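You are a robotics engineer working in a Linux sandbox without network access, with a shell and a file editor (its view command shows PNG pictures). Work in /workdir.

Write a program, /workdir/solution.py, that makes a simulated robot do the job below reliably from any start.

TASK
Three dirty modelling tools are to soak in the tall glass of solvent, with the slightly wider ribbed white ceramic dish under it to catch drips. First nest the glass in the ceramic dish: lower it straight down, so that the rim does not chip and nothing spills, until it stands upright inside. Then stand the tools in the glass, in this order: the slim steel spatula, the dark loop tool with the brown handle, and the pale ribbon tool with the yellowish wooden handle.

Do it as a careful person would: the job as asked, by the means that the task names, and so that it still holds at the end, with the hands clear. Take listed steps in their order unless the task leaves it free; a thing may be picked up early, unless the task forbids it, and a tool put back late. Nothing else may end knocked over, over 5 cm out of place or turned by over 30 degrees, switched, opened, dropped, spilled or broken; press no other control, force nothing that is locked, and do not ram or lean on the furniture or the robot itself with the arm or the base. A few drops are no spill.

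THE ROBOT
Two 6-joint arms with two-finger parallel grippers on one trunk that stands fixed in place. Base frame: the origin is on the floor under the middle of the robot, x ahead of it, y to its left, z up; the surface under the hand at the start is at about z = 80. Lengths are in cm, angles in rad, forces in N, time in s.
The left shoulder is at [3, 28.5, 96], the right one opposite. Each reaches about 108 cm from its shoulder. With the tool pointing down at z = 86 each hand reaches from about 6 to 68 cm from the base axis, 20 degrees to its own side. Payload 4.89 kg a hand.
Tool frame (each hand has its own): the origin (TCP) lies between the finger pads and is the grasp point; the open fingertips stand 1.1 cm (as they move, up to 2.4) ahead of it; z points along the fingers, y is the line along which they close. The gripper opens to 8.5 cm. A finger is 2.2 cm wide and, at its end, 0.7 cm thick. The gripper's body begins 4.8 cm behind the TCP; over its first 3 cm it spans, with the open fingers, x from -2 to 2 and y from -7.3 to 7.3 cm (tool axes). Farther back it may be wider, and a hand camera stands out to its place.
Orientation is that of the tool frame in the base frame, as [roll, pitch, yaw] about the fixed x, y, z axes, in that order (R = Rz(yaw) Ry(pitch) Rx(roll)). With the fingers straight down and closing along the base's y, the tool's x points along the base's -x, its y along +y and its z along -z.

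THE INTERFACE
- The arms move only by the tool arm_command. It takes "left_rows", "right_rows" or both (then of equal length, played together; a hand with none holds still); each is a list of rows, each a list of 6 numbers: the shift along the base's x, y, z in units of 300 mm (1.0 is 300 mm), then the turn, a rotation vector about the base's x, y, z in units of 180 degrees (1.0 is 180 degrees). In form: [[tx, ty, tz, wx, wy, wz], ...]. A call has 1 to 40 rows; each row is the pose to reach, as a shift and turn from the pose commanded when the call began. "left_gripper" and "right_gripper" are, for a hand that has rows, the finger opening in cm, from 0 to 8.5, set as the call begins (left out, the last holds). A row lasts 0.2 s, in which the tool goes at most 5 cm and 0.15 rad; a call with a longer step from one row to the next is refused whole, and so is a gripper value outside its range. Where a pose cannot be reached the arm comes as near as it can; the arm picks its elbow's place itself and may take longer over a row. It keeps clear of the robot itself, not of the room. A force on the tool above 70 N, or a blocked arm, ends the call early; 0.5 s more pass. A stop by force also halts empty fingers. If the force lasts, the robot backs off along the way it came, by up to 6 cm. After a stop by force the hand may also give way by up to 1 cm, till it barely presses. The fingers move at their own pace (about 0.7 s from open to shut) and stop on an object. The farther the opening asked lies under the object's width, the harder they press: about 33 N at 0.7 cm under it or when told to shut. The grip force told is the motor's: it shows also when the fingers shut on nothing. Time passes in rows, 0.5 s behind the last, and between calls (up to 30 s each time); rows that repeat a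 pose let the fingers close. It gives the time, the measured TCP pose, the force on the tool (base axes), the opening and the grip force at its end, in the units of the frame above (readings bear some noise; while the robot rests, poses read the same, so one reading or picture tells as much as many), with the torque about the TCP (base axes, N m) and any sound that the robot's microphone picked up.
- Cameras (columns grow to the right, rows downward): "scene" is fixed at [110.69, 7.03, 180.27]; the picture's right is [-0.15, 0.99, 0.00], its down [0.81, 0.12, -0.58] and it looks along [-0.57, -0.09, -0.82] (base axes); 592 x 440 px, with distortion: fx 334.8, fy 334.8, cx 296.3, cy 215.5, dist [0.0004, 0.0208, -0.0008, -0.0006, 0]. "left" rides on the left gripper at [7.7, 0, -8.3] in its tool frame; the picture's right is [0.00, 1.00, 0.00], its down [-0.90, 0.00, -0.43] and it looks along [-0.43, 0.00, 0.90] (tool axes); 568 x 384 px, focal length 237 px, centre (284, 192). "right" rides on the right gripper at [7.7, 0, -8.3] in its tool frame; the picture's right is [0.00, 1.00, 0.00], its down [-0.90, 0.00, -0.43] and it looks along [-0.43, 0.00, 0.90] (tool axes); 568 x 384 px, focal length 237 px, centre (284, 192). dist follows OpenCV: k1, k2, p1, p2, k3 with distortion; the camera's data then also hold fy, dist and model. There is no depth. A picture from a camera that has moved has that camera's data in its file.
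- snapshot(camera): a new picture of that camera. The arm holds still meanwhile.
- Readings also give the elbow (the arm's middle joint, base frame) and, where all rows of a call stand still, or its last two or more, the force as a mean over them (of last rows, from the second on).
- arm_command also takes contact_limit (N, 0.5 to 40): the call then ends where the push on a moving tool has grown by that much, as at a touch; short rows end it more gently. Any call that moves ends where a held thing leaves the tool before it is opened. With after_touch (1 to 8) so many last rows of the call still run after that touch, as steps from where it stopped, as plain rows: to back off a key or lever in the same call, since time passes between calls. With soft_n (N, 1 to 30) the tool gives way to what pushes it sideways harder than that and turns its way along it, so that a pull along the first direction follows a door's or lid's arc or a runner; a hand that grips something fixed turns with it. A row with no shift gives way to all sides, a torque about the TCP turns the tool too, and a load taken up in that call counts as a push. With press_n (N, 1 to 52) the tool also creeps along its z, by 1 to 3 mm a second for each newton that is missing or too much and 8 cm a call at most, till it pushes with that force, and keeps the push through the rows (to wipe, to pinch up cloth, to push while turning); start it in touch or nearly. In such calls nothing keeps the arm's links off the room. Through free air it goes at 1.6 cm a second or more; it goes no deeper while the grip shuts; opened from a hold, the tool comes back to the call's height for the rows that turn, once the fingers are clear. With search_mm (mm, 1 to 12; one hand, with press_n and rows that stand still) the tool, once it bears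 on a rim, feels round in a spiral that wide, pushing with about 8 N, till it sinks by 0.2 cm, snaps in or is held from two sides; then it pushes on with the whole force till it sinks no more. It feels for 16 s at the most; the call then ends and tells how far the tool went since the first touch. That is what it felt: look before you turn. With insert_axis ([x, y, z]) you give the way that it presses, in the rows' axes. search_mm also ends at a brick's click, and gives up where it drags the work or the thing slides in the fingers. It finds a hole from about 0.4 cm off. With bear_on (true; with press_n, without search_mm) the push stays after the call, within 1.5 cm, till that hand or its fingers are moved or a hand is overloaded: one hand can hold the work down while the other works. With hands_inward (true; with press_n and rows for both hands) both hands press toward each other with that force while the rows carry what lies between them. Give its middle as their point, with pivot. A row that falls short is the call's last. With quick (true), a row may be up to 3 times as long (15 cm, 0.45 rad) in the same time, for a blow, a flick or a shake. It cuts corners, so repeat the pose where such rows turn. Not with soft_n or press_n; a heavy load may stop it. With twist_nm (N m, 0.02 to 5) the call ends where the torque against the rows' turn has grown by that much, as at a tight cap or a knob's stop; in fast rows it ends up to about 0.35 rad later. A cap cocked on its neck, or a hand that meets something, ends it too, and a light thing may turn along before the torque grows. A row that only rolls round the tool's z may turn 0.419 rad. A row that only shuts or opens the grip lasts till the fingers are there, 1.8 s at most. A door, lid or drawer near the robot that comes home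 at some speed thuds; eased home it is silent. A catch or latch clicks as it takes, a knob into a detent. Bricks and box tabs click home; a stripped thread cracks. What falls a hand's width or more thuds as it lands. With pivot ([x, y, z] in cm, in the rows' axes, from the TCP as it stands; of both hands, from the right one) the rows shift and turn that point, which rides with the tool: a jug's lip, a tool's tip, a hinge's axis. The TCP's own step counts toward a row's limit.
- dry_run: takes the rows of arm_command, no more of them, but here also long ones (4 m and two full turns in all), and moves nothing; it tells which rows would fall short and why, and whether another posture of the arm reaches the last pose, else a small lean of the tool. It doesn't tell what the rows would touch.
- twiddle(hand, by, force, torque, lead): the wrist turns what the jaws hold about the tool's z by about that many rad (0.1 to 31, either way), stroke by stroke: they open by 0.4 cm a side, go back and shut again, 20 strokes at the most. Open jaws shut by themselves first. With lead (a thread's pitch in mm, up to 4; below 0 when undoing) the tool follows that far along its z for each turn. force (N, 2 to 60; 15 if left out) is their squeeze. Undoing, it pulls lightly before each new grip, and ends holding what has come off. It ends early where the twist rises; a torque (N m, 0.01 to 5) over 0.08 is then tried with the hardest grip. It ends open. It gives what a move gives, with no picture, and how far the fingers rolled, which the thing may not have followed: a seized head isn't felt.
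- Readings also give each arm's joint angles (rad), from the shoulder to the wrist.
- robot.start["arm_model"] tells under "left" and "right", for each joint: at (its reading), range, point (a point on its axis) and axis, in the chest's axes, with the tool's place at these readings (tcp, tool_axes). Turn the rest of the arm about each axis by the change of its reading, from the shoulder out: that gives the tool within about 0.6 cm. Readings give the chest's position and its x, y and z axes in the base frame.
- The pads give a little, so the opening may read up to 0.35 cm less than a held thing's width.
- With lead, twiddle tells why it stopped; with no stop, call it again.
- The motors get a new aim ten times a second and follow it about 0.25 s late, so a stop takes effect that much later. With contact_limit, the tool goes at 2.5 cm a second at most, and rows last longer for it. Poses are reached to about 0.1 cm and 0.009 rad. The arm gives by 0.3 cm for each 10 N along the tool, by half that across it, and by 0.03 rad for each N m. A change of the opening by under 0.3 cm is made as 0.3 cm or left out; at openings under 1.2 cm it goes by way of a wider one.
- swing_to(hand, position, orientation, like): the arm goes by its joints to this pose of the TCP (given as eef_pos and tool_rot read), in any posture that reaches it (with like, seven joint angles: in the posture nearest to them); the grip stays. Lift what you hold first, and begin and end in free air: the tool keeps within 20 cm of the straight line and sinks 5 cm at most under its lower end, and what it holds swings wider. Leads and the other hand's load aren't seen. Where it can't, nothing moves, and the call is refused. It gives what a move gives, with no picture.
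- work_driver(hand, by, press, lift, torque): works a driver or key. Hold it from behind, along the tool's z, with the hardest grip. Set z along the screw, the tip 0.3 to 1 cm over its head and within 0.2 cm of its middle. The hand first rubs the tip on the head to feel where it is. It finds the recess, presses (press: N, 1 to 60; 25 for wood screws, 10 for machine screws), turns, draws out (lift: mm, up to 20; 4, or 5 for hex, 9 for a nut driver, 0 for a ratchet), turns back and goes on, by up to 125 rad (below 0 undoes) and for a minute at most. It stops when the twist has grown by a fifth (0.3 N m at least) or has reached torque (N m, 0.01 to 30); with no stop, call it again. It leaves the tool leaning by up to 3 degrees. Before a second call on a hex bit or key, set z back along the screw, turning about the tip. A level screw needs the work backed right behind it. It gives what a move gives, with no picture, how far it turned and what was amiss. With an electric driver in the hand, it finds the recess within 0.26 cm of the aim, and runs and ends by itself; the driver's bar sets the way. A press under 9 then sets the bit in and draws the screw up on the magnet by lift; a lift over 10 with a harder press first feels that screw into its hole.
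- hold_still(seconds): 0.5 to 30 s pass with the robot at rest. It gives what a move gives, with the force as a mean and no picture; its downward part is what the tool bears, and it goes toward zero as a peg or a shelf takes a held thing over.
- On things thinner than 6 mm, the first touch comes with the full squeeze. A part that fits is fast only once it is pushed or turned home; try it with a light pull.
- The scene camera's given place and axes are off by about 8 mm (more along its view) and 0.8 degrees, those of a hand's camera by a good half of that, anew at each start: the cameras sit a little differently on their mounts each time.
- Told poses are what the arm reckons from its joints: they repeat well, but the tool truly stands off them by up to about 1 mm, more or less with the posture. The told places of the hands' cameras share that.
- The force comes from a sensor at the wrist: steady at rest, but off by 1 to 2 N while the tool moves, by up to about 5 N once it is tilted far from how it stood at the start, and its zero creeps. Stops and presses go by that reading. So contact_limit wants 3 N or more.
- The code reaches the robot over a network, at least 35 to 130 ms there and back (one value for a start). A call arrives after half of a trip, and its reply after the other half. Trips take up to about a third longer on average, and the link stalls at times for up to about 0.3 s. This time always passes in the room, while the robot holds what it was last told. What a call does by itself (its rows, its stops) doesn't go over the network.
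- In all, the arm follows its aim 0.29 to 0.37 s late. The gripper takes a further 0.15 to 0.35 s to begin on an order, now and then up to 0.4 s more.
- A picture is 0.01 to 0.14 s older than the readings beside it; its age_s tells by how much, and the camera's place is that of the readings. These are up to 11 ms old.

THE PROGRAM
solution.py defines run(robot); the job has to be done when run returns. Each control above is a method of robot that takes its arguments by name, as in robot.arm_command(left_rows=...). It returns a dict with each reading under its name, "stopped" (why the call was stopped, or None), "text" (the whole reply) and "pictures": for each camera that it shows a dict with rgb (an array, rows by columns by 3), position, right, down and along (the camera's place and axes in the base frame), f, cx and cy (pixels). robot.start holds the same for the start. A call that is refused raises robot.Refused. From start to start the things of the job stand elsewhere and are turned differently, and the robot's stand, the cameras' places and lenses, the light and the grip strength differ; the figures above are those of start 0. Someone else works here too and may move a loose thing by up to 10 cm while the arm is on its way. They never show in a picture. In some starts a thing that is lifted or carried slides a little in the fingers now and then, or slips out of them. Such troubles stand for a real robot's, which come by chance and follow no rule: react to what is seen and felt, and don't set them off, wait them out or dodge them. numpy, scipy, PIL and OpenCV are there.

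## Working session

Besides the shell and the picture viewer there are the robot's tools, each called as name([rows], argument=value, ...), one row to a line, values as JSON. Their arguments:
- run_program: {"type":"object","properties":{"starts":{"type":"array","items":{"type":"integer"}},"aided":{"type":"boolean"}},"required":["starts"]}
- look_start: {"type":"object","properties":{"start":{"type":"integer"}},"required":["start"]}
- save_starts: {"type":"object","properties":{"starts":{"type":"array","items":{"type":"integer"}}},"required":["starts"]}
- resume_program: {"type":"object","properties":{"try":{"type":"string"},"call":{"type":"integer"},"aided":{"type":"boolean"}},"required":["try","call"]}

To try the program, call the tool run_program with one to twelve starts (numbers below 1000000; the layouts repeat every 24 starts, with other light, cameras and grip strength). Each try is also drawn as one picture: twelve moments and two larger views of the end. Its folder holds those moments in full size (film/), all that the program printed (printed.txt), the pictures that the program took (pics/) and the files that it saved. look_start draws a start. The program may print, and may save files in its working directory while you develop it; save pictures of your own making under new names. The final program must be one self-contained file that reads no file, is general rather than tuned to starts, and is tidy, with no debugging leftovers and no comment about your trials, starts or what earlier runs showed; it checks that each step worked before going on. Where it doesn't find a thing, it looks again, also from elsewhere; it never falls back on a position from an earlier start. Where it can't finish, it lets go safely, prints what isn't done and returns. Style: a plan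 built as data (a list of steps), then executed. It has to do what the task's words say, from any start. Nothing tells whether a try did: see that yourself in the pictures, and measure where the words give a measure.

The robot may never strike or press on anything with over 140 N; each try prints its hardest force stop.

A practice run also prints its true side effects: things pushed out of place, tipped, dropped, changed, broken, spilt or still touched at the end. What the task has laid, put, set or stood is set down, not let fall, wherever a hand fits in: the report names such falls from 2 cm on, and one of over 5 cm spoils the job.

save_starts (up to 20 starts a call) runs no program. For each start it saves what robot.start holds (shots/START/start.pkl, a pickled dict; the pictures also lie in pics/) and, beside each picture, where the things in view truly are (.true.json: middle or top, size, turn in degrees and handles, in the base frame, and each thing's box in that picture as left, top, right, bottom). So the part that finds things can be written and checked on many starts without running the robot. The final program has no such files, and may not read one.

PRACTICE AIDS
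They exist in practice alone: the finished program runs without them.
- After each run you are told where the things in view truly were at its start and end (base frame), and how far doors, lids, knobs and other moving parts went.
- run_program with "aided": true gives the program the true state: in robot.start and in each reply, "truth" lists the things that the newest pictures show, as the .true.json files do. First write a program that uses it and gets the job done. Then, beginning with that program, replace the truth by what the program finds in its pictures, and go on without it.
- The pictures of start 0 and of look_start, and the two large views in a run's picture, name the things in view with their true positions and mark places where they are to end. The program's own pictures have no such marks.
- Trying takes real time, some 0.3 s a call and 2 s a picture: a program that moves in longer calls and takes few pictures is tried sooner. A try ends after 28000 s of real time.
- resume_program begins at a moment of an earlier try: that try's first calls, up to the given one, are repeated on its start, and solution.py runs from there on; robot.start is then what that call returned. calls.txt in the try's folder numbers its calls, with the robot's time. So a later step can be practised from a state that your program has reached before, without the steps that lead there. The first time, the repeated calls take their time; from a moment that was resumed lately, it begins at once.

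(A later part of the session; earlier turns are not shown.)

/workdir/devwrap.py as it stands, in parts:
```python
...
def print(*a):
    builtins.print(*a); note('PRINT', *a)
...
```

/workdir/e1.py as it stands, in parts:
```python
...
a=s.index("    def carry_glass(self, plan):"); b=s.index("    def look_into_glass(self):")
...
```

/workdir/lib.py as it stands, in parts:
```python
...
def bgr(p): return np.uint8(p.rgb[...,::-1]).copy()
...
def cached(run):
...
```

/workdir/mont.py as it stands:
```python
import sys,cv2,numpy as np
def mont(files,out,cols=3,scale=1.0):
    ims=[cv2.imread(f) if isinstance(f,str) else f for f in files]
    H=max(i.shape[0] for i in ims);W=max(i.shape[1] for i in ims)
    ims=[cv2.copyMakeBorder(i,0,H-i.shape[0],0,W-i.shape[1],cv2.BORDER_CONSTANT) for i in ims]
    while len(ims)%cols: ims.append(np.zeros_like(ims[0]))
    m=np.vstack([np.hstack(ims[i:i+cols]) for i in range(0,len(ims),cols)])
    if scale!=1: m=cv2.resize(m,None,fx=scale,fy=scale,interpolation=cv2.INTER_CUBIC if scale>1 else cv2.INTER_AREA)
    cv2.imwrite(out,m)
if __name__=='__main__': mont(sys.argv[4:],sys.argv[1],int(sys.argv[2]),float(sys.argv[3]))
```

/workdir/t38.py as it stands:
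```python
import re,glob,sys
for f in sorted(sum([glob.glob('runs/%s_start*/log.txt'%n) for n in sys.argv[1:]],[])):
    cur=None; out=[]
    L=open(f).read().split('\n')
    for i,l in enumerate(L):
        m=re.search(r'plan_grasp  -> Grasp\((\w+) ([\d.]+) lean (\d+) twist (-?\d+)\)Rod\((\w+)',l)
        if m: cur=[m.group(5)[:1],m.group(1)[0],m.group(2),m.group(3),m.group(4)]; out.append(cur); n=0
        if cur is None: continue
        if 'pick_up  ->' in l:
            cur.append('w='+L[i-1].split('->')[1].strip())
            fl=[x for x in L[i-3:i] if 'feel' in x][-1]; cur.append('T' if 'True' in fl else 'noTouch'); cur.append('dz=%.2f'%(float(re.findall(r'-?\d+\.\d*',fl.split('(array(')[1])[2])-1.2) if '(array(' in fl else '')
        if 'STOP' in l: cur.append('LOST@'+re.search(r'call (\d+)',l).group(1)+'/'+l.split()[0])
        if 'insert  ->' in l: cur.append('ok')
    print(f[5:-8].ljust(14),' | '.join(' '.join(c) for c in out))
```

```bash
cd /workdir; head -60 runs/031_start28/log.txt | cut -c1-230; for s in 38 40 42 44 45 46 26 28; do grep "MOVED dark" runs/031_start$s/log.txt | tail -1; done; python t38.py 031
```

```text
   79  147   fit_rim ['glass'] -> ([ 24.75 -22.24  94.9 ], 1.00) 
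   79  147   fit_rim ['glass'] -> ([ 24.75 -22.26  94.9 ], 0.99) 
   79  147   fit_rim ['glass'] -> ([ 24.73 -22.33  94.9 ], 0.62) 
   79  164   fit_rim ['dish'] -> ([23.04  5.13 84.6 ], 0.69) 
   79  164   fit_rim ['dish'] -> ([23.11  5.26 84.6 ], 0.82) 
   79  164   fit_rim ['dish'] -> ([23.08  5.02 84.6 ], 0.62) 
   79  164   fit_rim ['dish'] -> ([23.19  5.08 84.6 ], 0.90) 
   79  165   fit_rim ['dish'] -> ([23.21  5.06 84.6 ], 0.81) 
   79  165   fit_rim ['dish'] -> ([23.15  5.21 84.6 ], 0.85) 
   79  165   fit_rim ['dish'] -> ([23.17  5.11 84.6 ], 0.90) 
   79  165   fit_rim ['dish'] -> ([23.06  5.11 84.6 ], 0.89) 
  113  237     pic 30 call 65 left locate [ 19.62   8.71 103.69]
  113  237     fit_rim ['dish'] -> ([23.34  4.96 84.6 ], 0.86) 
  113  237    sight ['dish'] -> True (array([23.34,  4.96, 84.6 ]), 'TRUE [23.2, 5.1, 82.3] yaw -6.0 tilt 0 z [80.0, 84.6]')
  120  244     pic 31 call 68 right locate [ 27.92 -33.47 110.91]
  120  244     fit_rim ['glass'] -> ([ 24.76 -22.33  94.9 ], 1.00) 
  120  244    sight ['glass'] -> True (array([ 24.76, -22.33,  94.9 ]), 'TRUE [24.8, -22.3, 87.5] yaw -38.0 tilt 0 z [80.0, 95.0]')
  120  246   plan_glass  -> (GP(right 7.0 az 165 165), [ 0.86 -0.07  2.02  2.47  1.28  1.4 ], [-0.07 -0.93  2.34  1.47  0.99  0.42]) 
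  134  258     pic 32 call 72 left take_glass [ 25.58 -11.8  108.76]
  134  258     fit_rim ['glass'] -> ([ 24.77 -22.34  94.9 ], 0.99) 
  134  258    sight ['glass'] -> True (array([ 24.77, -22.34,  94.9 ]), 'TRUE [24.8, -22.3, 87.5] yaw -38.0 tilt 0 z [80.0, 95.0]')
  136  260    feel  -> False (array([-0.  ,  0.08,  0.  ]), [2.7, -1.4, 2.7], 8.53)
  136  260     pic 33 call 74 left take_glass [ 25.57 -11.81 108.76]
  136  260     fit_rim ['glass'] -> ([ 24.78 -22.34  94.9 ], 0.99) 
  136  260    sight ['glass'] -> True (array([ 24.78, -22.34,  94.9 ]), 'TRUE [24.8, -22.3, 87.5] yaw -38.0 tilt 0 z [80.0, 95.0]')
  139  263    feel  -> False (array([0.01, 0.03, 0.05]), [2.4, -1.2, 2.7], 8.53)
  139  263     pic 34 call 76 left take_glass [ 25.57 -11.81 108.76]
  139  263     fit_rim ['glass'] -> ([ 24.66 -22.29  94.9 ], 0.59) 
  139  263    sight ['glass'] -> True (array([ 24.66, -22.29,  94.9 ]), 'TRUE [24.8, -22.3, 87.5] yaw -38.0 tilt 0 z [80.0, 95.0]')
  142  267    grip  -> 6.08 
  145  271     pic 35 call 79 left carry_glass [ 23.66  16.3  108.17]
  145  271     fit_rim ['dish'] -> ([23.18  5.06 84.6 ], 0.85) 
  145  271    sight ['dish'] -> True (array([23.18,  5.06, 84.6 ]), 'TRUE [23.2, 5.1, 82.3] yaw -6.0 tilt 0 z [80.0, 84.6]')
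  149  279     pic 36 call 81 left carry_glass [ 23.63  16.35 108.06]
  149  279       MOVED tall glass [24.0, -4.3, 87.6] -42.0 2 [80.0, 95.2]
  149  279     fit_rim ['dish'] -> ([23.18  5.05 84.6 ], 0.87) 
  149  279    sight ['dish'] -> True (array([23.18,  5.05, 84.6 ]), 'TRUE [23.2, 5.1, 82.3] yaw -6.0 tilt 0 z [80.0, 84.6]')
  149  279     pic 37 call 82 right carry_glass/glass_slide [23.73 -4.21 88.19]
  149  279     fit_rim ['glass'] -> ([23.51 -4.06 96.19], 0.06) 
  149  279     fit_rim ['glass'] -> ([23.47 -4.06 95.94], 0.04) 
  149  279     fit_rim ['glass'] -> ([23.54 -4.23 95.69], -0.01) 
  149  279     fit_rim ['glass'] -> ([23.96 -3.74 95.44], 0.20) 
  149  279     fit_rim ['glass'] -> ([24.07 -4.15 95.19], 0.37) 
  149  279     fit_rim ['glass'] -> ([24.03 -4.29 94.94], 0.66) 
  149  279     fit_rim ['glass'] -> ([23.92 -4.32 94.69], 0.47) 
  149  279    glass_slide  -> 1.15 
  154  293     pic 38 call 84 left carry_glass [ 23.63  16.35 108.06]
  154  293       MOVED tall glass [23.4, 4.8, 92.0] -42.0 2 [84.4, 99.7]
  154  293       MOVED spirit dish [23.3, 11.9, 82.3] -2.0 0 [80.0, 84.6]
  154  293     fit_rim ['dish'] -> ([23.28 11.88 84.6 ], 0.84) 
  154  293    sight ['dish'] -> True (array([23.28, 11.88, 84.6 ]), 'TRUE [23.3, 11.9, 82.3] yaw -2.0 tilt 0 z [80.0, 84.6]')
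  162  303   feel  -> True (array([ 0.02, -0.04,  3.18]), [2.5, -1.0, -1.1], 6.13)
  164  306   grip  -> 8.53 
  167  309 PRINT Trying to nest the glass in the dish: the dish has been moved.
  175  318     pic 39 call 91 left locate [ 14.15  11.88 102.18]
  175  318       MOVED tall glass [24.1, 2.3, 87.5] -42.0 0 [80.0, 95.0]
  175  318     fit_rim ['dish'] -> ([23.53 11.81 84.6 ], 0.83) 
  175  318    sight ['dish'] -> True (array([23.53, 11.81, 84.6 ]), 'TRUE [23.3, 11.9, 82.3] yaw -2.0 tilt 0 z [80.0, 84.6]')
  180  323     pic 40 call 93 left locate [ 13.68   8.49 110.86]
  180  323     fit_rim ['glass'] -> ([24.11  2.32 94.9 ], 0.99) 
  474  833       MOVED dark loop tool [27.9, 21.8, 87.5] 70.0 101 [81.8, 93.1]
  525  833       MOVED dark loop tool [34.6, 1.6, 87.6] 34.0 86 [81.9, 93.3]
  446  718       MOVED dark loop tool [44.2, 0.3, 87.2] -123.0 112 [81.8, 92.6]
  446  742       MOVED dark loop tool [38.7, 10.9, 87.4] -116.0 110 [82.0, 92.8]
  573  941       MOVED dark loop tool [30.0, 1.4, 87.7] 77.0 86 [82.0, 93.4]
  665 1070       MOVED dark loop tool [25.7, -1.0, 87.5] -2.0 93 [81.9, 93.2]
  659 1169       MOVED dark loop tool [29.6, -20.3, 87.7] 133.0 85 [82.0, 93.4]
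  618 1007       MOVED dark loop tool [22.7, 10.9, 87.5] 20.0 102 [81.8, 93.1]
031_start26    s r 5.0 53 0 w=0.58 T dz=-0.04 ok | d l 1.4 66 0 w=0.77 T dz=0.09 ok | p l 2.0 53 0 w=0.80 T dz=-0.11 ok
031_start28    s r 5.0 53 0 w=0.57 T dz=-0.52 ok | d l 1.4 66 0 w=0.76 T dz=-0.06 LOST@192/495 | d l 1.4 66 0 w=0.76 T dz=-0.05 ok | p l 2.0 53 0 w=1.35 T dz=-0.09 | p l 2.0 53 20 w=0.73 T dz=0.09 ok
031_start38    s l 5.0 60 0 w=0.56 T dz=-0.10 ok | d l 1.4 66 0 w=0.71 T dz=0.05 ok | p l 2.0 53 0 w=1.33 T dz=-0.34 | p l 2.0 53 -20 w=0.77 T dz=-0.08 ok
031_start40    s r 5.0 53 0 w=0.55 T dz=-0.01 ok | d l 1.4 66 0 w=0.76 T dz=-0.19 ok | p l 2.0 53 0 w=1.36 T dz=0.03 | p r 2.0 53 20 w=0.76 T dz=0.41 ok
031_start42    s r 5.0 53 0 w=0.55 T dz=-0.12 ok | d l 1.4 66 0 w=0.77 T dz=-0.02 ok | p l 2.0 53 0 w=1.41 T dz=0.34 | p l 2.0 53 20 w=0.73 T dz=-0.29 ok
031_start44    s r 5.0 53 0 w=0.55 T dz=-0.36 ok | d l 1.4 66 0 w=0.75 T dz=0.19 ok | p l 2.0 53 0 w=1.35 T dz=-0.10 | p r 2.0 53 -20 w=0.75 T dz=-0.05 ok
031_start45    s r 5.0 53 0 w=0.55 T dz=-0.16 ok | d l 1.4 66 0 w=0.76 T dz=0.10 LOST@174/451 | d l 1.4 66 0 w=0.84 T dz=0.08 ok | p l 2.0 53 0 w=0.76 T dz=-0.56 ok
031_start46    s r 5.0 53 0 w=0.54 T dz=-0.03 ok | d l 1.4 66 0 w=0.75 T dz=-0.15 LOST@162/406 | d l 1.4 66 0 w=0.75 T dz=0.05 LOST@180/466 | d l 1.4 35 0 w=0.75 T dz=-0.19 | d l 1.4 66 0 w=0.75 T dz=-0.13 ok | p l 2.0 53 0 w=1.29 T dz=-0.58 | p l 2.0 53 -20 w=0.75 T dz=-0.05 ok
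```

```bash
cd /workdir; python - <<'E'
from lib import *
P,b=cached('runs/031_start28')
cv2.imwrite('v/a.png',np.vstack([np.hstack([bgr(P[35]),bgr(P[36])]),np.hstack([bgr(P[37]),bgr(P[38])])]))
for i in range(34,47):
    p=P[i]; print(i,p.tag,p.hand,p.now['t'],p.now['right_eef_pos'],p.now['right_grip_width'],p.now['right_grip_force'],p.now['right_ft_force'],p.truth.get('tall glass',{}).get('foot_top_z'))
E
sed -n 61,85p runs/031_start28/log.txt | cut -c1-170; grep -h "glass_slide  ->" runs/02*/log.txt runs/03*/log.txt | awk '{print $5}' | tr '\n' ' '
```

```text
34 take_glass left 139.0 [24.79, -22.31, 87.05] 8.53 0.0 [2.4, -1.2, 2.7] [80.0, 95.0]
35 carry_glass left 144.6 [24.79, -22.33, 86.96] 6.08 20.8 [2.5, -0.7, 3.4] [80.0, 95.0]
36 carry_glass left 149.3 [23.73, -4.21, 88.19] 6.13 21.8 [2.7, -1.6, 1.3] [80.0, 95.2]
37 carry_glass/glass_slide right 149.3 [23.73, -4.21, 88.19] 6.13 21.8 [2.7, -1.6, 1.3] [80.0, 95.2]
38 carry_glass left 154.1 [23.09, 4.99, 94.11] 6.13 21.6 [2.5, -2.4, -0.5] [84.4, 99.7]
39 locate left 175.1 [37.99, -49.99, 119.96] 8.53 0.1 [-0.1, 0.2, 0.2] [80.0, 95.0]
40 locate left 179.6 [38.0, -49.98, 119.96] 8.53 0.0 [0.1, 0.3, 0.3] [80.0, 95.0]
41 take_glass right 195.5 [18.87, -2.89, 110.68] 8.53 0.1 [0.1, 1.2, 0.2] [80.0, 95.0]
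42 take_glass right 197.7 [18.86, -2.88, 110.68] 8.53 0.2 [-0.2, 1.0, 0.1] [80.0, 95.0]
43 take_glass right 201.0 [18.86, -2.88, 110.68] 8.53 0.1 [-0.4, 1.1, 0.1] [80.0, 95.0]
44 take_glass right 204.1 [15.33, 2.28, 112.01] 8.53 0.0 [-0.5, 0.4, -1.3] [80.0, 95.0]
45 take_glass right 209.1 [16.82, -1.83, 112.29] 8.53 0.1 [-0.6, 0.7, -1.0] [80.0, 95.0]
46 carry_glass right 221.6 [15.25, 3.97, 108.09] 8.53 0.0 [-0.5, 0.9, 0.5] [80.0, 95.0]
  180  323    sight ['glass'] -> True (array([24.11,  2.32, 94.9 ]), 'TRUE [24.1, 2.3, 87.5] yaw -42.0 tilt 0 z [80.0, 95.0]')
  180  333   plan_glass  -> (GP(left 7.0 az -150 -150), [ 0.99 -0.49  2.27  2.36  1.68  0.17], [ 1.14 -0.3   2.23  2.51  1.68 -1.72]) 
  196  348     pic 41 call 97 right take_glass [ 18.87  -2.89 110.68]
  196  348     fit_rim ['glass'] -> ([24.1   2.31 94.9 ], 0.88) 
  196  348    sight ['glass'] -> True (array([24.1 ,  2.31, 94.9 ]), 'TRUE [24.1, 2.3, 87.5] yaw -42.0 tilt 0 z [80.0, 95.0]')
  198  350    feel  -> False (array([0.03, 0.05, 0.04]), [2.4, -0.4, -0.5], 8.53)
  198  350     pic 42 call 99 right take_glass [ 18.86  -2.88 110.68]
  198  351     fit_rim ['glass'] -> ([24.09  2.33 94.9 ], 0.84) 
  198  351    sight ['glass'] -> True (array([24.09,  2.33, 94.9 ]), 'TRUE [24.1, 2.3, 87.5] yaw -42.0 tilt 0 z [80.0, 95.0]')
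  201  354    feel  -> False (array([-0.  , -0.04,  0.02]), [2.5, -0.6, -0.1], 8.53)
  201  354     pic 43 call 101 right take_glass [ 18.86  -2.88 110.68]
  201  354     fit_rim ['glass'] -> ([24.07  2.27 94.9 ], 0.23) 
  201  354    sight ['glass'] -> False (array([24.09,  2.33, 94.9 ]), 'TRUE [24.1, 2.3, 87.5] yaw -42.0 tilt 0 z [80.0, 95.0]')
  204  358     pic 44 call 103 right take_glass [ 15.33   2.28 112.01]
  204  358     fit_rim ['glass'] -> ([24.07  2.27 94.9 ], 0.31) 
  204  358    sight ['glass'] -> False (array([24.09,  2.33, 94.9 ]), 'TRUE [24.1, 2.3, 87.5] yaw -42.0 tilt 0 z [80.0, 95.0]')
  209  365     pic 45 call 105 right take_glass [ 16.82  -1.83 112.29]
  209  365     fit_rim ['glass'] -> ([24.06  2.25 94.9 ], 0.49) 
  209  365    sight ['glass'] -> True (array([24.09,  2.33, 94.9 ]), 'TRUE [24.1, 2.3, 87.5] yaw -42.0 tilt 0 z [80.0, 95.0]')
  212  369    grip  -> 6.13 
  222  384     pic 46 call 109 right carry_glass [ 15.25   3.97 108.09]
  222  384     fit_rim ['dish'] -> ([23.09 12.02 84.6 ], 0.89) 
  222  384    sight ['dish'] -> True (array([23.09, 12.02, 84.6 ]), 'TRUE [23.3, 11.9, 82.3] yaw -2.0 tilt 0 z [80.0, 84.6]')
  223  387     pic 47 call 111 right carry_glass [ 15.26   3.97 108.1 ]
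  223  387       MOVED tall glass [24.1, 2.7, 88.7] -41.0 0 [81.1, 96.2]
1.15 -0.10 -0.10 -0.10 -0.10 -0.10 -0.10 -0.10 -0.10 -0.10 -0.10 -0.10 -0.10 -0.10 -0.10 1.15 -0.10 -0.10 -0.10 -0.10 -0.10 -0.10 -0.10 
```

View /workdir/v/a.png

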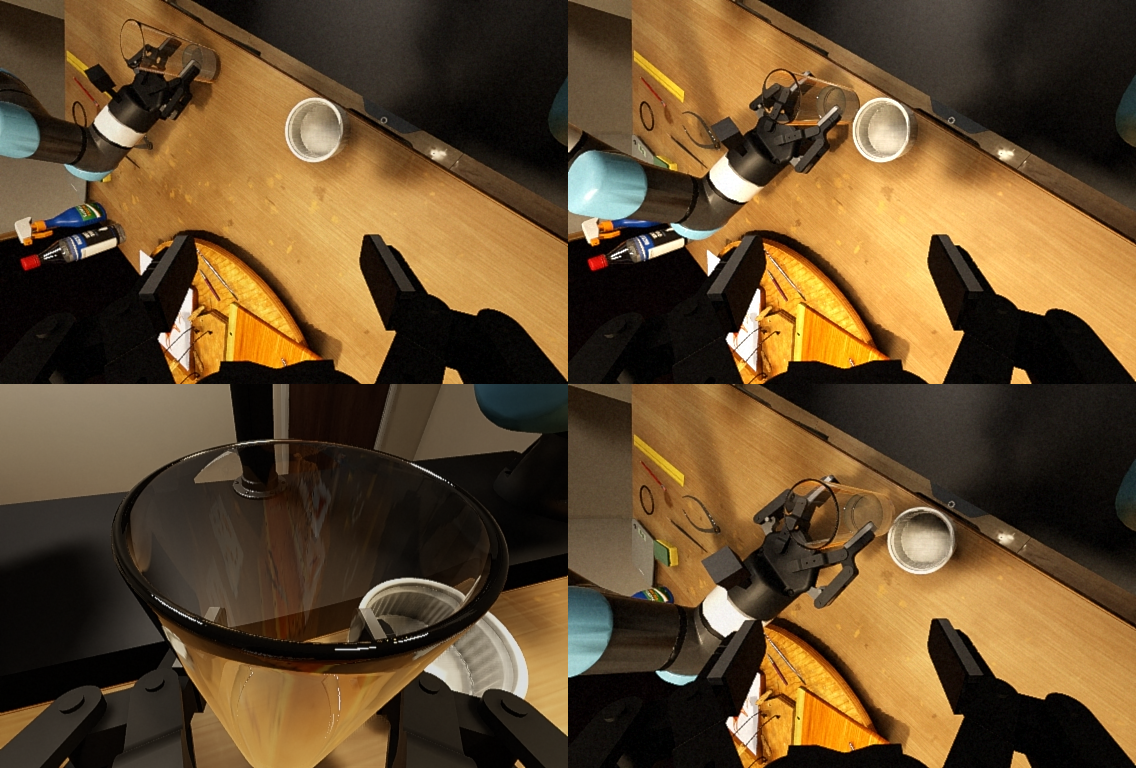

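```bash
cd /workdir && wc -l src/*.py && cat src/h_job.py
```

```text
    75 src/a_head.py
   196 src/b_arm.py
   133 src/c_cam.py
    81 src/d_ring.py
   133 src/e_map.py
   379 src/f_tool.py
   457 src/g_plan.py
   542 src/h_job.py
  1996 total


# ---------------------------------------------------------------- the job

# Passes of a hand over the bench: from, to, pictures, the camera's side (degrees), the fingers' slant in x and y.
SURVEY = {
    "right": (((66, -10, 125), (54, -10, 125), 3, 50, (0.9, 0.5)),
              ((82, -22, 125), (58, -22, 125), 4, 70, (0.6, 1.0)),
              ((66, -42, 119), (56, -42, 119), 2, 125, (0.25, -0.1)),
              ((40, -28, 118), (32, -42, 118), 2, 180, (0, 0)),
              ((33, -20, 118), (40, -6, 118), 2, 180, (0, 0))),
    "left": (((32, 40, 118), (40, 28, 118), 2, 180, (0, 0)),
             ((33, 18, 118), (40, 6, 118), 2, 180, (0, 0)),
             ((58, 4, 124), (58, 22, 124), 3, -50, (0.9, -0.3)),
             ((70, 24, 122), (84, 24, 122), 3, -60, (0.55, -0.6)),
             ((88, 32, 125), (66, 32, 125), 4, -75, (0.4, -1.0)),
             ((66, 44, 119), (52, 44, 119), 3, 235, (0.25, 0.1)))}
PARKING = {"left": (38.0, 50.0, 120.0), "right": (38.0, -50.0, 120.0)}
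WORK_AREA = (20.0, -50.0), (116.0, 60.0)
GLASS_WIDTHS, GLASS_SQUEEZE = (5.7, 6.7), 5.2
PINCHES = 6


def ring(centre, radius):
    return centre + radius * SPOKES[::12]


def slanting(side, elevation):
    """A dislike for view directions that are not from this side and height, and for those that cast a shadow."""
    wish = unit(side * [1, 1, 0]) * np.cos(elevation) + UP * np.sin(elevation)
    return lambda directions: (2.5 * np.linalg.norm(directions - wish, axis=1) + 4 * np.abs(directions[:, 2] - wish[2])
                               + 25 * np.maximum(directions[:, 2] - 0.9, 0))


def afresh(dislike, target, earlier):
    """A dislike for view directions that also shuns those of earlier pictures."""
    taken = [unit(picture.position - target) for picture in earlier]
    return lambda directions: dislike(directions) + sum(
        8 * np.maximum(0.6 - np.linalg.norm(directions - direction, axis=1), 0) for direction in taken)


class Job:
    """The steps of the job, and what they learn along the way."""

    def __init__(self, robot):
        self.robot, self.body = robot, Body(robot)
        self.room = Room(self.body)
        self.cameras = {hand: Camera() for hand in HANDS}
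        self.parked = {hand: self.body.arms[hand].solve(np.array(PARKING[hand]), leaning(np.pi))[0][0] for hand in HANDS}
        self.surveyed = []        # the survey's pictures
        self.cloud = None         # the surface points that they show
        self.last_seen = {}       # tool: its rod where it lay when last seen, or where it left the hand
        self.laid_out = set()     # the tools that have been put down on the way
        self.missed = []          # hand poses at which a grasp came to nothing

    # ---- moving and looking

    def check(self, stopped):
        if stopped:
            raise Failed(stopped)

    def holds(self, hand, widths):
        return widths[0] < self.body.opening(hand) < widths[1]

    def go(self, hand, goal, load=None, low=False):
        """Take a hand to a posture by a clear way; a load (a rod in the hand's frame) may be kept low."""
        on_hand = hand_balls(self.body.opening(hand), 2.0)
        if self.room.bench is None:
            path = self.body.arms[hand].poses(joint_line([self.body.joints(hand), goal]))
        elif load is None:
            path = self.room.route(hand, goal, on_hand)
        else:
            on_hand = np.vstack([on_hand, padded(load.balls(), 2.2)])
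            path = self.room.route(hand, goal, on_hand, load.middle if low else None)
        self.check(self.body.follow(hand, path, 4.0 if load is None else 2.5))

    def go_to_pose(self, hand, pose, load=None, low=False):
        q, reached = self.body.arms[hand].solve(*pose)
        if not reached[0]:
            raise Failed(f"the {hand} arm cannot reach {np.round(pose[0])}")
        self.go(hand, q[0], load, low)

    def park(self, hand):
        if travel(self.body.joints(hand), self.parked[hand]) > 2:
            self.go(hand, self.parked[hand])
        if self.body.opening(hand) < FULL_OPEN - 0.5:
            self.body.grip(hand, FULL_OPEN)

    def look(self, hand):
        balls = [np.column_stack([centres[0], radii]) for centres, radii in (
            self.body.arms[h].balls(self.body.joints(h), hand_balls(self.body.opening(h))) for h in HANDS)]
        return Picture(self.cameras[hand], self.robot.snapshot(camera=hand)["pictures"][hand], np.vstack(balls))

    def best_view(self, hand, points, distances, dislike, other_postures):
        """The cost and posture of the best view of the points; dislike rates the directions toward the camera."""
        views = [(np.inf, None)]
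        for distance in distances:
            q, directions = self.room.viewpoints(hand, points, distance, other_postures)
            costs = dislike(directions) + strain(q) / 3 + travel(q, self.body.joints(hand)) / 120 + distance / 8
            views += zip(costs + self.room.crowding(hand, q, other_postures), q)
        return min(views, key=lambda view: view[0])

    def watch(self, hand, points, distances, dislike, other_postures=None):
        """Bring a hand's camera to where it sees the points while the other arm goes through these postures."""
        postures = np.vstack([self.body.joints(other(hand)), *([] if other_postures is None else other_postures)])
        _, posture = self.best_view(hand, points, distances, dislike, postures)
        if posture is None:
            raise Failed(f"the {hand} camera finds no clear view")
        self.go(hand, posture)

    def photograph(self, points, distances, dislike, earlier=()):
        """A picture of the points, by whichever hand suits, from another side than the earlier ones."""
        dislike = afresh(dislike, np.mean(points, axis=0), earlier)
        views = {hand: self.best_view(hand, points, distances, dislike, self.parked[other(hand)]) for hand in HANDS}
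        hand = min(HANDS, key=lambda h: views[h][0])
        if views[hand][1] is None:
            raise Failed(f"no camera can get a view of {np.round(np.mean(points, axis=0))}")
        self.park(other(hand))
        if self.body.opening(hand) < FULL_OPEN - 0.5:
            self.park(hand)
        self.go(hand, views[hand][1])
        return self.look(hand)

    def look_round(self, points, distances, sides, elevation=1.0):
        """Pictures of the points from each of these sides, as far as they can be had."""
        pictures = []
        for side in sides:
            with contextlib.suppress(Failed):
                pictures.append(self.photograph(points, distances, slanting(side, elevation), pictures))
        return pictures

    def against_table(self, rim):
        """A dislike for directions that do not show a rim at a slant with the bare table behind it."""
        def dislike(directions):
            behind = ring(rim, 4.5) - (directions * (rim[2] - TABLE_Z) / directions[:, 2:])[:, None]
            bare = self.room.bench.covers(behind) & (self.room.bench.height(behind) < TABLE_Z + 0.3)
            return 5 * np.abs(directions[:, 2] - 0.85) + 4 * (1 - bare.mean(axis=1))
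        return dislike

    # ---- surveying

    def survey_pictures(self):
        pictures, shift = [], self.room.random.uniform(-1.5, 1.5, 3) * [1, 1, 0]
        self.park("left")
        for hand, passes in SURVEY.items():
            for first, last, count, side, slant in passes:
                for p in np.linspace(first, last, count) + shift:
                    self.go_to_pose(hand, (p, aimed([*slant, -1], heading(np.radians(side)))))
                    pictures.append(self.look(hand))
            self.park(hand)
        return pictures

    def survey(self):
        """Calibrate the cameras, find the glass and the dish, and map the bench."""
        pictures = self.survey_pictures()
        calibrate(pictures, list(self.cameras.values()))
        balance_colours(pictures, list(self.cameras.values()))
        for vessel in GLASS, DISH:
            rim = find_rim(pictures, vessel, TABLE_Z + vessel.height)
            if rim is None:
                raise Failed(f"the {vessel.name} is nowhere to be seen")
            self.room.rims[vessel] = rim
        self.surveyed, self.cloud = pictures, surface_points(pictures)
        self.map_bench()

    def map_bench(self):
        """Map the bench without the glass and the dish, whose places are kept apart."""
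        for rim in self.room.rims.values():
            self.cloud = self.cloud[np.linalg.norm(self.cloud[:, :2] - rim[:2], axis=1) > DISH.radius + 2.5]
        self.room.bench = Bench(self.cloud)

    # ---- the glass and the dish

    def sight(self, vessel, pictures, reach=13.0):
        """Take the vessel's place from these pictures, if they show it near where it was."""
        known = self.room.rims[vessel]
        rim = find_rim(pictures, vessel, known[2], known, (reach, reach))
        if rim is not None:
            self.room.rims[vessel] = rim
            return True
        rim, score = fit_rim(pictures, vessel, known)
        return score > 0.7 * RIM_SEEN and np.linalg.norm(rim - known) < 0.4

    def locate(self, vessel):
        """Look for a vessel from one side after another, in ever wider bounds."""
        pictures = []
        for reach in 13.0, 13.0, 20.0, 35.0, 50.0:
            known = self.room.rims[vessel]
            pictures.append(self.photograph(ring(known, 5), (22 + reach / 2,), self.against_table(known), pictures))
            if self.sight(vessel, pictures, reach):
                return
        raise Failed(f"the {vessel.name} is nowhere to be seen")

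    def confirm(self, vessel, watcher, tolerance):
        """Make sure by the watching hand's camera that the vessel still stands about where it did."""
        known, pictures = self.room.rims[vessel], [self.look(watcher)]
        while not self.sight(vessel, pictures):
            if len(pictures) == 3:
                raise Failed(f"the {vessel.name} is not where it was")
            self.watch(watcher, ring(known, 5), (28, 36), afresh(self.against_table(known), known, pictures))
            pictures.append(self.look(watcher))
        if np.linalg.norm(self.room.rims[vessel] - known) > tolerance:
            raise Failed(f"the {vessel.name} has been moved")
        return pictures

    def nest_glass(self):
        rims = self.room.rims
        self.locate(DISH)
        self.locate(GLASS)
        self.map_bench()
        if np.linalg.norm((rims[GLASS] - rims[DISH])[:2]) > DISH.radius - GLASS.radius:
            self.move_glass(*self.plan_glass())
        self.check_nested(self.look_into_glass())

    def plan_glass(self):
        """The best way for the glass that the other hand can watch, with that hand's postures at pick and dish."""
        glass, dish = self.room.rims[GLASS], self.room.rims[DISH]
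        lifted = dish + UP * (GLASS.height + 1)
        for plan in glass_plans(self.room, self.parked, self.missed):
            watcher = other(plan.hand)
            at_glass, at_dish = (self.body.arms[plan.hand].solve(*map(np.array, zip(*poses)))[0]
                                 for poses in plan.way(glass, dish))
            _, dish_view = self.best_view(watcher, np.vstack([ring(dish, 5), ring(lifted, 3.5)]), (28, 34, 42),
                                          self.against_table(lifted), np.vstack([at_glass, at_dish]))
            if dish_view is not None:
                _, glass_view = self.best_view(watcher, ring(glass, 5), (26, 32, 40), self.against_table(glass),
                                               joint_line([self.parked[plan.hand], *at_glass[:2]], 0.3))
                if glass_view is not None:
                    return plan, glass_view, dish_view
        raise Failed("found no way to carry the glass to the dish")

    def move_glass(self, plan, glass_view, dish_view):
        self.missed.append(plan.at(self.room.rims[GLASS], plan.pick))
        self.park(plan.hand)
        self.go(other(plan.hand), glass_view)
        self.take_glass(plan)
        try:
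            self.go(other(plan.hand), dish_view)
            self.carry_glass(plan)
        except Failed:
            self.set_down_glass(plan, centred=False)
            raise
        self.set_down_glass(plan, centred=True)

    def take_glass(self, plan):
        """Slide the open hand round the glass, looking again at each stage, and grip it."""
        hand, watcher, rims = plan.hand, other(plan.hand), self.room.rims
        start = plan.clear_of(rims[GLASS], plan.pick)
        self.go_to_pose(hand, start)
        try:
            for share, tolerance in (0.7, 1.5), (0.0, 0.8):
                self.confirm(GLASS, watcher, tolerance)
                p, R = plan.at(rims[GLASS], plan.pick)
                if self.body.feel(hand, p + share * (plan.clear_of(p, R)[0] - p), R, step=0.45):
                    raise Failed("the hand met something on its way round the glass")
            self.confirm(GLASS, watcher, 0.8)
            self.body.grip(hand, GLASS_SQUEEZE)
            if not self.holds(hand, GLASS_WIDTHS):
                raise Failed("the fingers did not close on the glass")
        except Failed:
            self.body.grip(hand, FULL_OPEN)
            self.body.move(hand, *start, step=1.5)
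            raise

    def carry_glass(self, plan):
        """Bring the held glass low over the table to the dish, then over its rim until it hangs over the middle."""
        hand, watcher, rims = plan.hand, other(plan.hand), self.room.rims
        self.confirm(DISH, watcher, 2.0)
        way = [plan.at(rims[GLASS], plan.pick, CARRY_HEIGHT), plan.beside(rims[GLASS], rims[DISH], CARRY_HEIGHT)]
        self.check(self.body.follow(hand, through([self.body.pose(hand), *way]), 1.2))
        foot = OVER_DISH + self.glass_slide(plan, self.confirm(DISH, watcher, 1.0))
        dish = rims[DISH]
        way = [plan.beside(rims[GLASS], dish, foot), plan.at(dish, plan.place, foot)]
        self.check(self.body.follow(hand, through([self.body.pose(hand), *way]), 1.0))
        if self.sight(DISH, [self.look(watcher)]) and np.linalg.norm(rims[DISH] - dish) > 0.7:
            raise Failed("the dish has been moved")

    def glass_slide(self, plan, pictures):
        """How far the held glass has slid down in the fingers."""
        pictures = pictures + [self.look(plan.hand)]
        rim = self.body.pose(plan.hand)[0] + UP * (GLASS.height - plan.height)
        score, slid = max((fit_rim(pictures, GLASS, rim - UP * slid)[1], slid) for slid in np.arange(-0.1, 1.5, 0.25))
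        if score < 0.6 * RIM_SEEN:
            raise Failed("the glass does not hang upright in the hand")
        return slid

    def set_down_glass(self, plan, centred):
        """Lower the glass straight down, into the dish or else beside it; let go and draw the hand back."""
        hand, rims = plan.hand, self.room.rims
        p, R = self.body.pose(hand)
        foot = p[2] - TABLE_Z - plan.height
        places = [(p, R)] * bool(centred or foot < DISH.height) + [plan.beside(rims[GLASS], rims[DISH], foot)]
        for place in places:
            if self.body.opening(hand) < GLASS_WIDTHS[0]:
                break
            self.body.follow(hand, through([self.body.pose(hand), (p, R), place]), 1.0)
            self.body.feel(hand, *plan.at(*place, -0.5), step=0.2)
            if self.body.pose(hand)[0][2] - TABLE_Z - plan.height < DISH.height - 0.5:
                break
        self.body.grip(hand, FULL_OPEN)
        p, R = self.body.pose(hand)
        in_dish = np.linalg.norm((p - rims[DISH])[:2]) < DISH.radius
        rims[GLASS] = np.r_[p[:2], TABLE_Z + GLASS.height + DISH.floor * in_dish]
        self.body.move(hand, *plan.clear_of(p, R, p[2] - TABLE_Z - plan.height), step=1.0)

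    def look_into_glass(self):
        rim = self.room.rims[GLASS]
        sides = np.roll(SPOKES, self.room.random.integers(len(SPOKES)), axis=0)[::10]
        pictures = self.look_round(np.vstack([ring(rim, 3.5), rim - UP * 12]), (24, 30), sides, 0.75)
        if len(pictures) < 2 or not (self.sight(GLASS, pictures) and self.sight(DISH, pictures)):
            raise Failed("the glass and the dish are not to be seen where they were")
        return pictures

    def check_nested(self, pictures):
        rims = self.room.rims
        rim, _ = fit_rim(pictures, GLASS, rims[GLASS], True)
        if np.linalg.norm((rim - rims[DISH])[:2]) > 1.4 or abs(rim[2] - TABLE_Z - DISH.floor - GLASS.height) > 0.7:
            raise Failed("the glass does not stand upright in the dish")

    # ---- finding a tool

    def examine(self, guess):
        """Look closely at a likely place from three sides, and fit the tool to what is there or near by."""
        tool, side = guess.tool, np.cross(UP, guess.axis)
        points = guess.at(np.array([0, 0.5, 1]) * tool.length) + UP * 0.5
        pictures = self.look_round(points, (21, 26, 32), (side, -guess.axis, -side))
        if len(pictures) < 2:
            return replace(guess, score=0.0)
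        rods = [guess, *distinct(spotted(pictures, self.room.bench, tool, guess.middle, 13.0), 3)]
        return max((refined(pictures, rod) for rod in rods), key=self.merit)

    def merit(self, rod):
        """How sure a match is; 1 is sure enough. It counts for more where the survey showed nothing like it."""
        nearest = sorted(self.surveyed, key=lambda picture: np.linalg.norm(picture.position - rod.middle))
        showing = [picture for picture in nearest if picture.sample(picture.grey, rod.at(np.arange(12)))[1].all()
                   and self.room.bench.in_sight(picture.position, rod.middle[None] + UP).all()][:4]
        before = fit_rod(showing, rod, np.cross(UP, rod.axis), 4.0, (0, 0.1, 0, 0, 0)).score if showing else rod.score
        return (rod.score + 0.8 * max(0.0, 0.7 * rod.score - before)) / rod.tool.sure

    def guesses(self, tool):
        """Likely places of a tool: where it was last and round there, then by the survey, then by a new one."""
        def overview(pictures, count):
            view = top_view(pictures, bench, *WORK_AREA)
            return [laid_on(bench, rod) for rod in lying_candidates(*view, tool, count, True)]

        bench = self.room.bench
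        if tool not in self.last_seen:
            self.last_seen[tool] = overview(self.surveyed, 1)[0]
        last = laid_on(bench, self.last_seen[tool])
        yield last
        pictures = self.look_round(ring(last.middle + UP * 3, 4), (34, 42), SPOKES[::16])
        rods = distinct(spotted(pictures, bench, tool, last.middle, 24.0), 8)
        yield from sorted(rods, key=self.merit, reverse=True)[:3]
        yield from overview(self.surveyed, 3)
        yield from sorted(overview(self.survey_pictures(), 12), key=self.merit, reverse=True)[:4]

    def find_tool(self, tool):
        for guess in self.guesses(tool):
            rod = self.examine(guess)
            merit = self.merit(rod)
            if merit > 0.75 and (merit < 1 or np.linalg.norm(rod.middle - guess.middle) > 4):
                rod = self.examine(rod)
            if self.merit(rod) >= 1:
                self.last_seen[tool] = rod
                return rod
        raise Failed(f"the {tool.name} is nowhere to be seen")

    # ---- standing a tool in the glass

    def stand_tool(self, tool):
        if self.left_at_glass(tool) and self.stands(tool):
            return
        self.bring(plan_grasp(self.room, self.find_tool(tool), self.parked, self.missed))
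        if not self.stands(tool):
            raise Failed(f"the {tool.name} is not to be seen in the glass")

    def left_at_glass(self, tool):
        return tool in self.last_seen and np.linalg.norm((self.last_seen[tool].middle - self.room.rims[GLASS])[:2]) < 8

    def stands(self, tool):
        """Whether the tool is seen in the nested glass along with the earlier ones; their places are kept."""
        pictures = self.look_into_glass()
        self.check_nested(pictures)
        rim = self.room.rims[GLASS]
        rods = standing_in(pictures, rim, [*self.room.standing, tool])
        if any(rod.score < rod.tool.standing_sure * (1 if rod.tool is tool else 0.7) for rod in rods.values()):
            return False
        self.room.standing = {tool: replace(rod, butt=rod.butt - rim) for tool, rod in rods.items()}
        return True

    def bring(self, grasp):
        """Take a tool from where it lies into the glass; if that cannot be done, lay it on the table."""
        hand, tool = grasp.hand, grasp.rod.tool
        self.park(other(hand))
        grasp = self.pick_up(grasp)
        held = grasp.held(*self.body.pose(hand))
        try:
            self.check(self.body.follow(hand, through(grasp.lift(*self.body.pose(hand))), 1.0))
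            if grasp.makeshift or not (self.holds(hand, tool.firm) or tool in self.laid_out):
                raise Failed(f"the {tool.name} has to be laid out for a better grip")
            self.carry_tool(hand, held)
            self.insert(hand, held)
        except Failed:
            self.last_seen[tool] = held.carried(*self.body.pose(hand))
            if self.holds(hand, tool.widths):
                self.lay_down(hand, held)
            raise

    def pick_up(self, grasp):
        """Pinch a lying tool, afresh if that may make the grip firmer; give the grasp that holds it."""
        hand, tool, seen = grasp.hand, grasp.rod.tool, grasp.rod.score
        self.go_to_pose(hand, grasp.approach[0])
        self.body.grip(hand, grasp.opening)
        try:
            grasp, swings = self.aim(grasp, seen), (0,)
            for pinches_left in reversed(range(PINCHES)):
                if self.body.feel(hand, *grasp.approach[1], step=0.45):
                    raise Failed(f"the hand met something on its way to the {tool.name}")
                grasp = self.aim(grasp, seen, swings)
                self.body.feel(hand, *grasp.approach[2], step=0.45)
                self.body.feel(hand, grasp.pose[0] - UP * 1.2, step=0.12)
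                self.body.grip(hand, 0.0)
                if not self.holds(hand, tool.widths):
                    raise Failed(f"the fingers did not close on the {tool.name}")
                again = grasp.again(self.room, self.parked)
                if self.holds(hand, tool.firm) or not (again and pinches_left):
                    return grasp
                self.body.grip(hand, again.opening)
                self.check(self.body.move(hand, self.body.pose(hand)[0] + UP * 1.8, step=1.0))
                grasp, swings = again, np.linspace(0.3, -1, 5) * grasp.twist
        except Failed:
            self.missed.append(grasp.pose)
            self.body.grip(hand, grasp.opening)
            self.body.follow(hand, through([self.body.pose(hand), *grasp.approach[1::-1]]), 1.5)
            raise

    def aim(self, grasp, seen, swings=(0,)):
        """The grasp set right by a look from the hand; seen is how well the tool showed when it was found."""
        pictures, side = [self.look(grasp.hand)], np.cross(UP, grasp.rod.axis)
        rod = max((fit_rod(pictures, grasp.rod.swung(grasp.grip, swing), side, grasp.grip, (0.15, 0.15, 0, 0.02, 0))
                   for swing in swings), key=lambda rod: rod.score)
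        if rod.score < 0.45 * seen and not grasp.makeshift:
            raise Failed(f"the {rod.tool.name} is no longer where it was")
        return replace(grasp, rod=rod) if rod.score > 0.6 * seen else grasp

    def carry_tool(self, hand, held):
        """Bring the tool low to the table by the glass, then raise it over the glass in the other hand's view."""
        watcher, room = other(hand), self.room
        plan = plan_insertion(room, hand, held, self.parked[watcher])
        postures = self.body.arms[hand].solve(plan.p + np.outer([0, plan.hover], UP), [plan.R] * 2)[0]
        if halt := plan_laying(room, hand, held, self.parked, postures[1]):
            self.go_to_pose(hand, halt, held, low=True)
        rim, side = room.rims[GLASS], plan.R[:, 1]
        backdrop = self.against_table(rim + UP * 8)
        with contextlib.suppress(Failed):
            self.watch(watcher, np.vstack([ring(rim, 3), rim + UP * 14]), (24, 29, 36),
                       lambda directions: backdrop(directions) - 3 * np.abs(directions @ side),
                       np.vstack([postures, joint_line([self.body.joints(hand), postures[1]], 0.4)]))
        self.sight(GLASS, [self.look(watcher)])
        self.hover(hand, held)

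    def hover(self, hand, held, blocked=()):
        """Take the held tool to the top of its way into the glass; the other arm makes room if need be."""
        try:
            plan = plan_insertion(self.room, hand, held, None, blocked)
        except Failed:
            self.park(other(hand))
            plan = plan_insertion(self.room, hand, held, None, blocked)
        self.go_to_pose(hand, plan.pose(plan.hover), held)
        return plan

    def insert(self, hand, held):
        """Lower the held tool into the glass until it stands on the floor, and let it go."""
        watcher, tool, blocked = other(hand), held.tool, []
        for _ in range(4):
            pictures = [self.look(hand), self.look(watcher)]
            if not self.holds(hand, tool.widths):
                raise Failed(f"the {tool.name} has slipped out of the hand")
            held = in_fingers(pictures, held, (PAD_CORNER - held.butt) @ held.axis, *self.body.pose(hand))
            if not self.sight(GLASS, pictures):
                self.confirm(GLASS, watcher, np.inf)
            plan = self.hover(hand, held, blocked)
            lowest = max(plan.least, -1.2)
            if not self.body.feel(hand, *plan.pose(max(lowest, 0) + 1.5), step=0.45):
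                self.body.feel(hand, *plan.pose(lowest), step=0.12)
            self.last_seen[tool] = held.carried(*self.body.pose(hand))
            done = not self.holds(hand, tool.widths) or self.body.pose(hand)[0][2] - plan.p[2] < max(lowest + 0.5, 1.7)
            if done:
                self.body.grip(hand, tool.release)
            self.check(self.body.move(hand, *plan.pose(plan.hover), step=1.0))
            if done:
                return
            blocked.append(self.last_seen[tool].tip)
        raise Failed(f"the {tool.name} does not go down into the glass")

    def lay_down(self, hand, held):
        """Put a held tool down on the bare table, or else on whatever is under it, and let it go."""
        with contextlib.suppress(Failed):
            self.park(other(hand))
            if place := plan_laying(self.room, hand, held, self.parked):
                self.go_to_pose(hand, place, held, low=True)
        if self.holds(hand, held.tool.widths):
            self.body.feel(hand, np.r_[self.body.pose(hand)[0][:2], TABLE_Z], step=0.25)
        self.last_seen[held.tool] = held.carried(*self.body.pose(hand))
        self.laid_out.add(held.tool)
        self.body.grip(hand, TOOL_OPENING)
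        self.body.move(hand, self.body.pose(hand)[0] + UP * 6, step=1.5)

    # ---- finishing

    def withdraw(self):
        for hand in HANDS:
            self.park(hand)


PLAN = [
    ("survey the bench", Job.survey, (), 2),
    ("nest the glass in the dish", Job.nest_glass, (), 5),
    ("stand the steel spatula in the glass", Job.stand_tool, (SPATULA,), 9),
    ("stand the dark loop tool in the glass", Job.stand_tool, (LOOP_TOOL,), 9),
    ("stand the pale ribbon tool in the glass", Job.stand_tool, (RIBBON_TOOL,), 9),
    ("take the hands clear", Job.withdraw, (), 2),
]


def achieved(job, aim, step, arguments, attempts):
    for _ in range(attempts):
        try:
            step(job, *arguments)
            return True
        except Failed as trouble:
            print(f"Trying to {aim}: {trouble}.")
    return False


def run(robot):
    job, undone = Job(robot), []
    for entry in PLAN:
        aim, step, *_ = entry
        if (undone and step is not Job.withdraw) or not achieved(job, *entry):
            undone.append(aim)
    print(f"Not done: {'; '.join(undone)}." if undone else "Done: the glass stands in the dish with the tools in it.")
```

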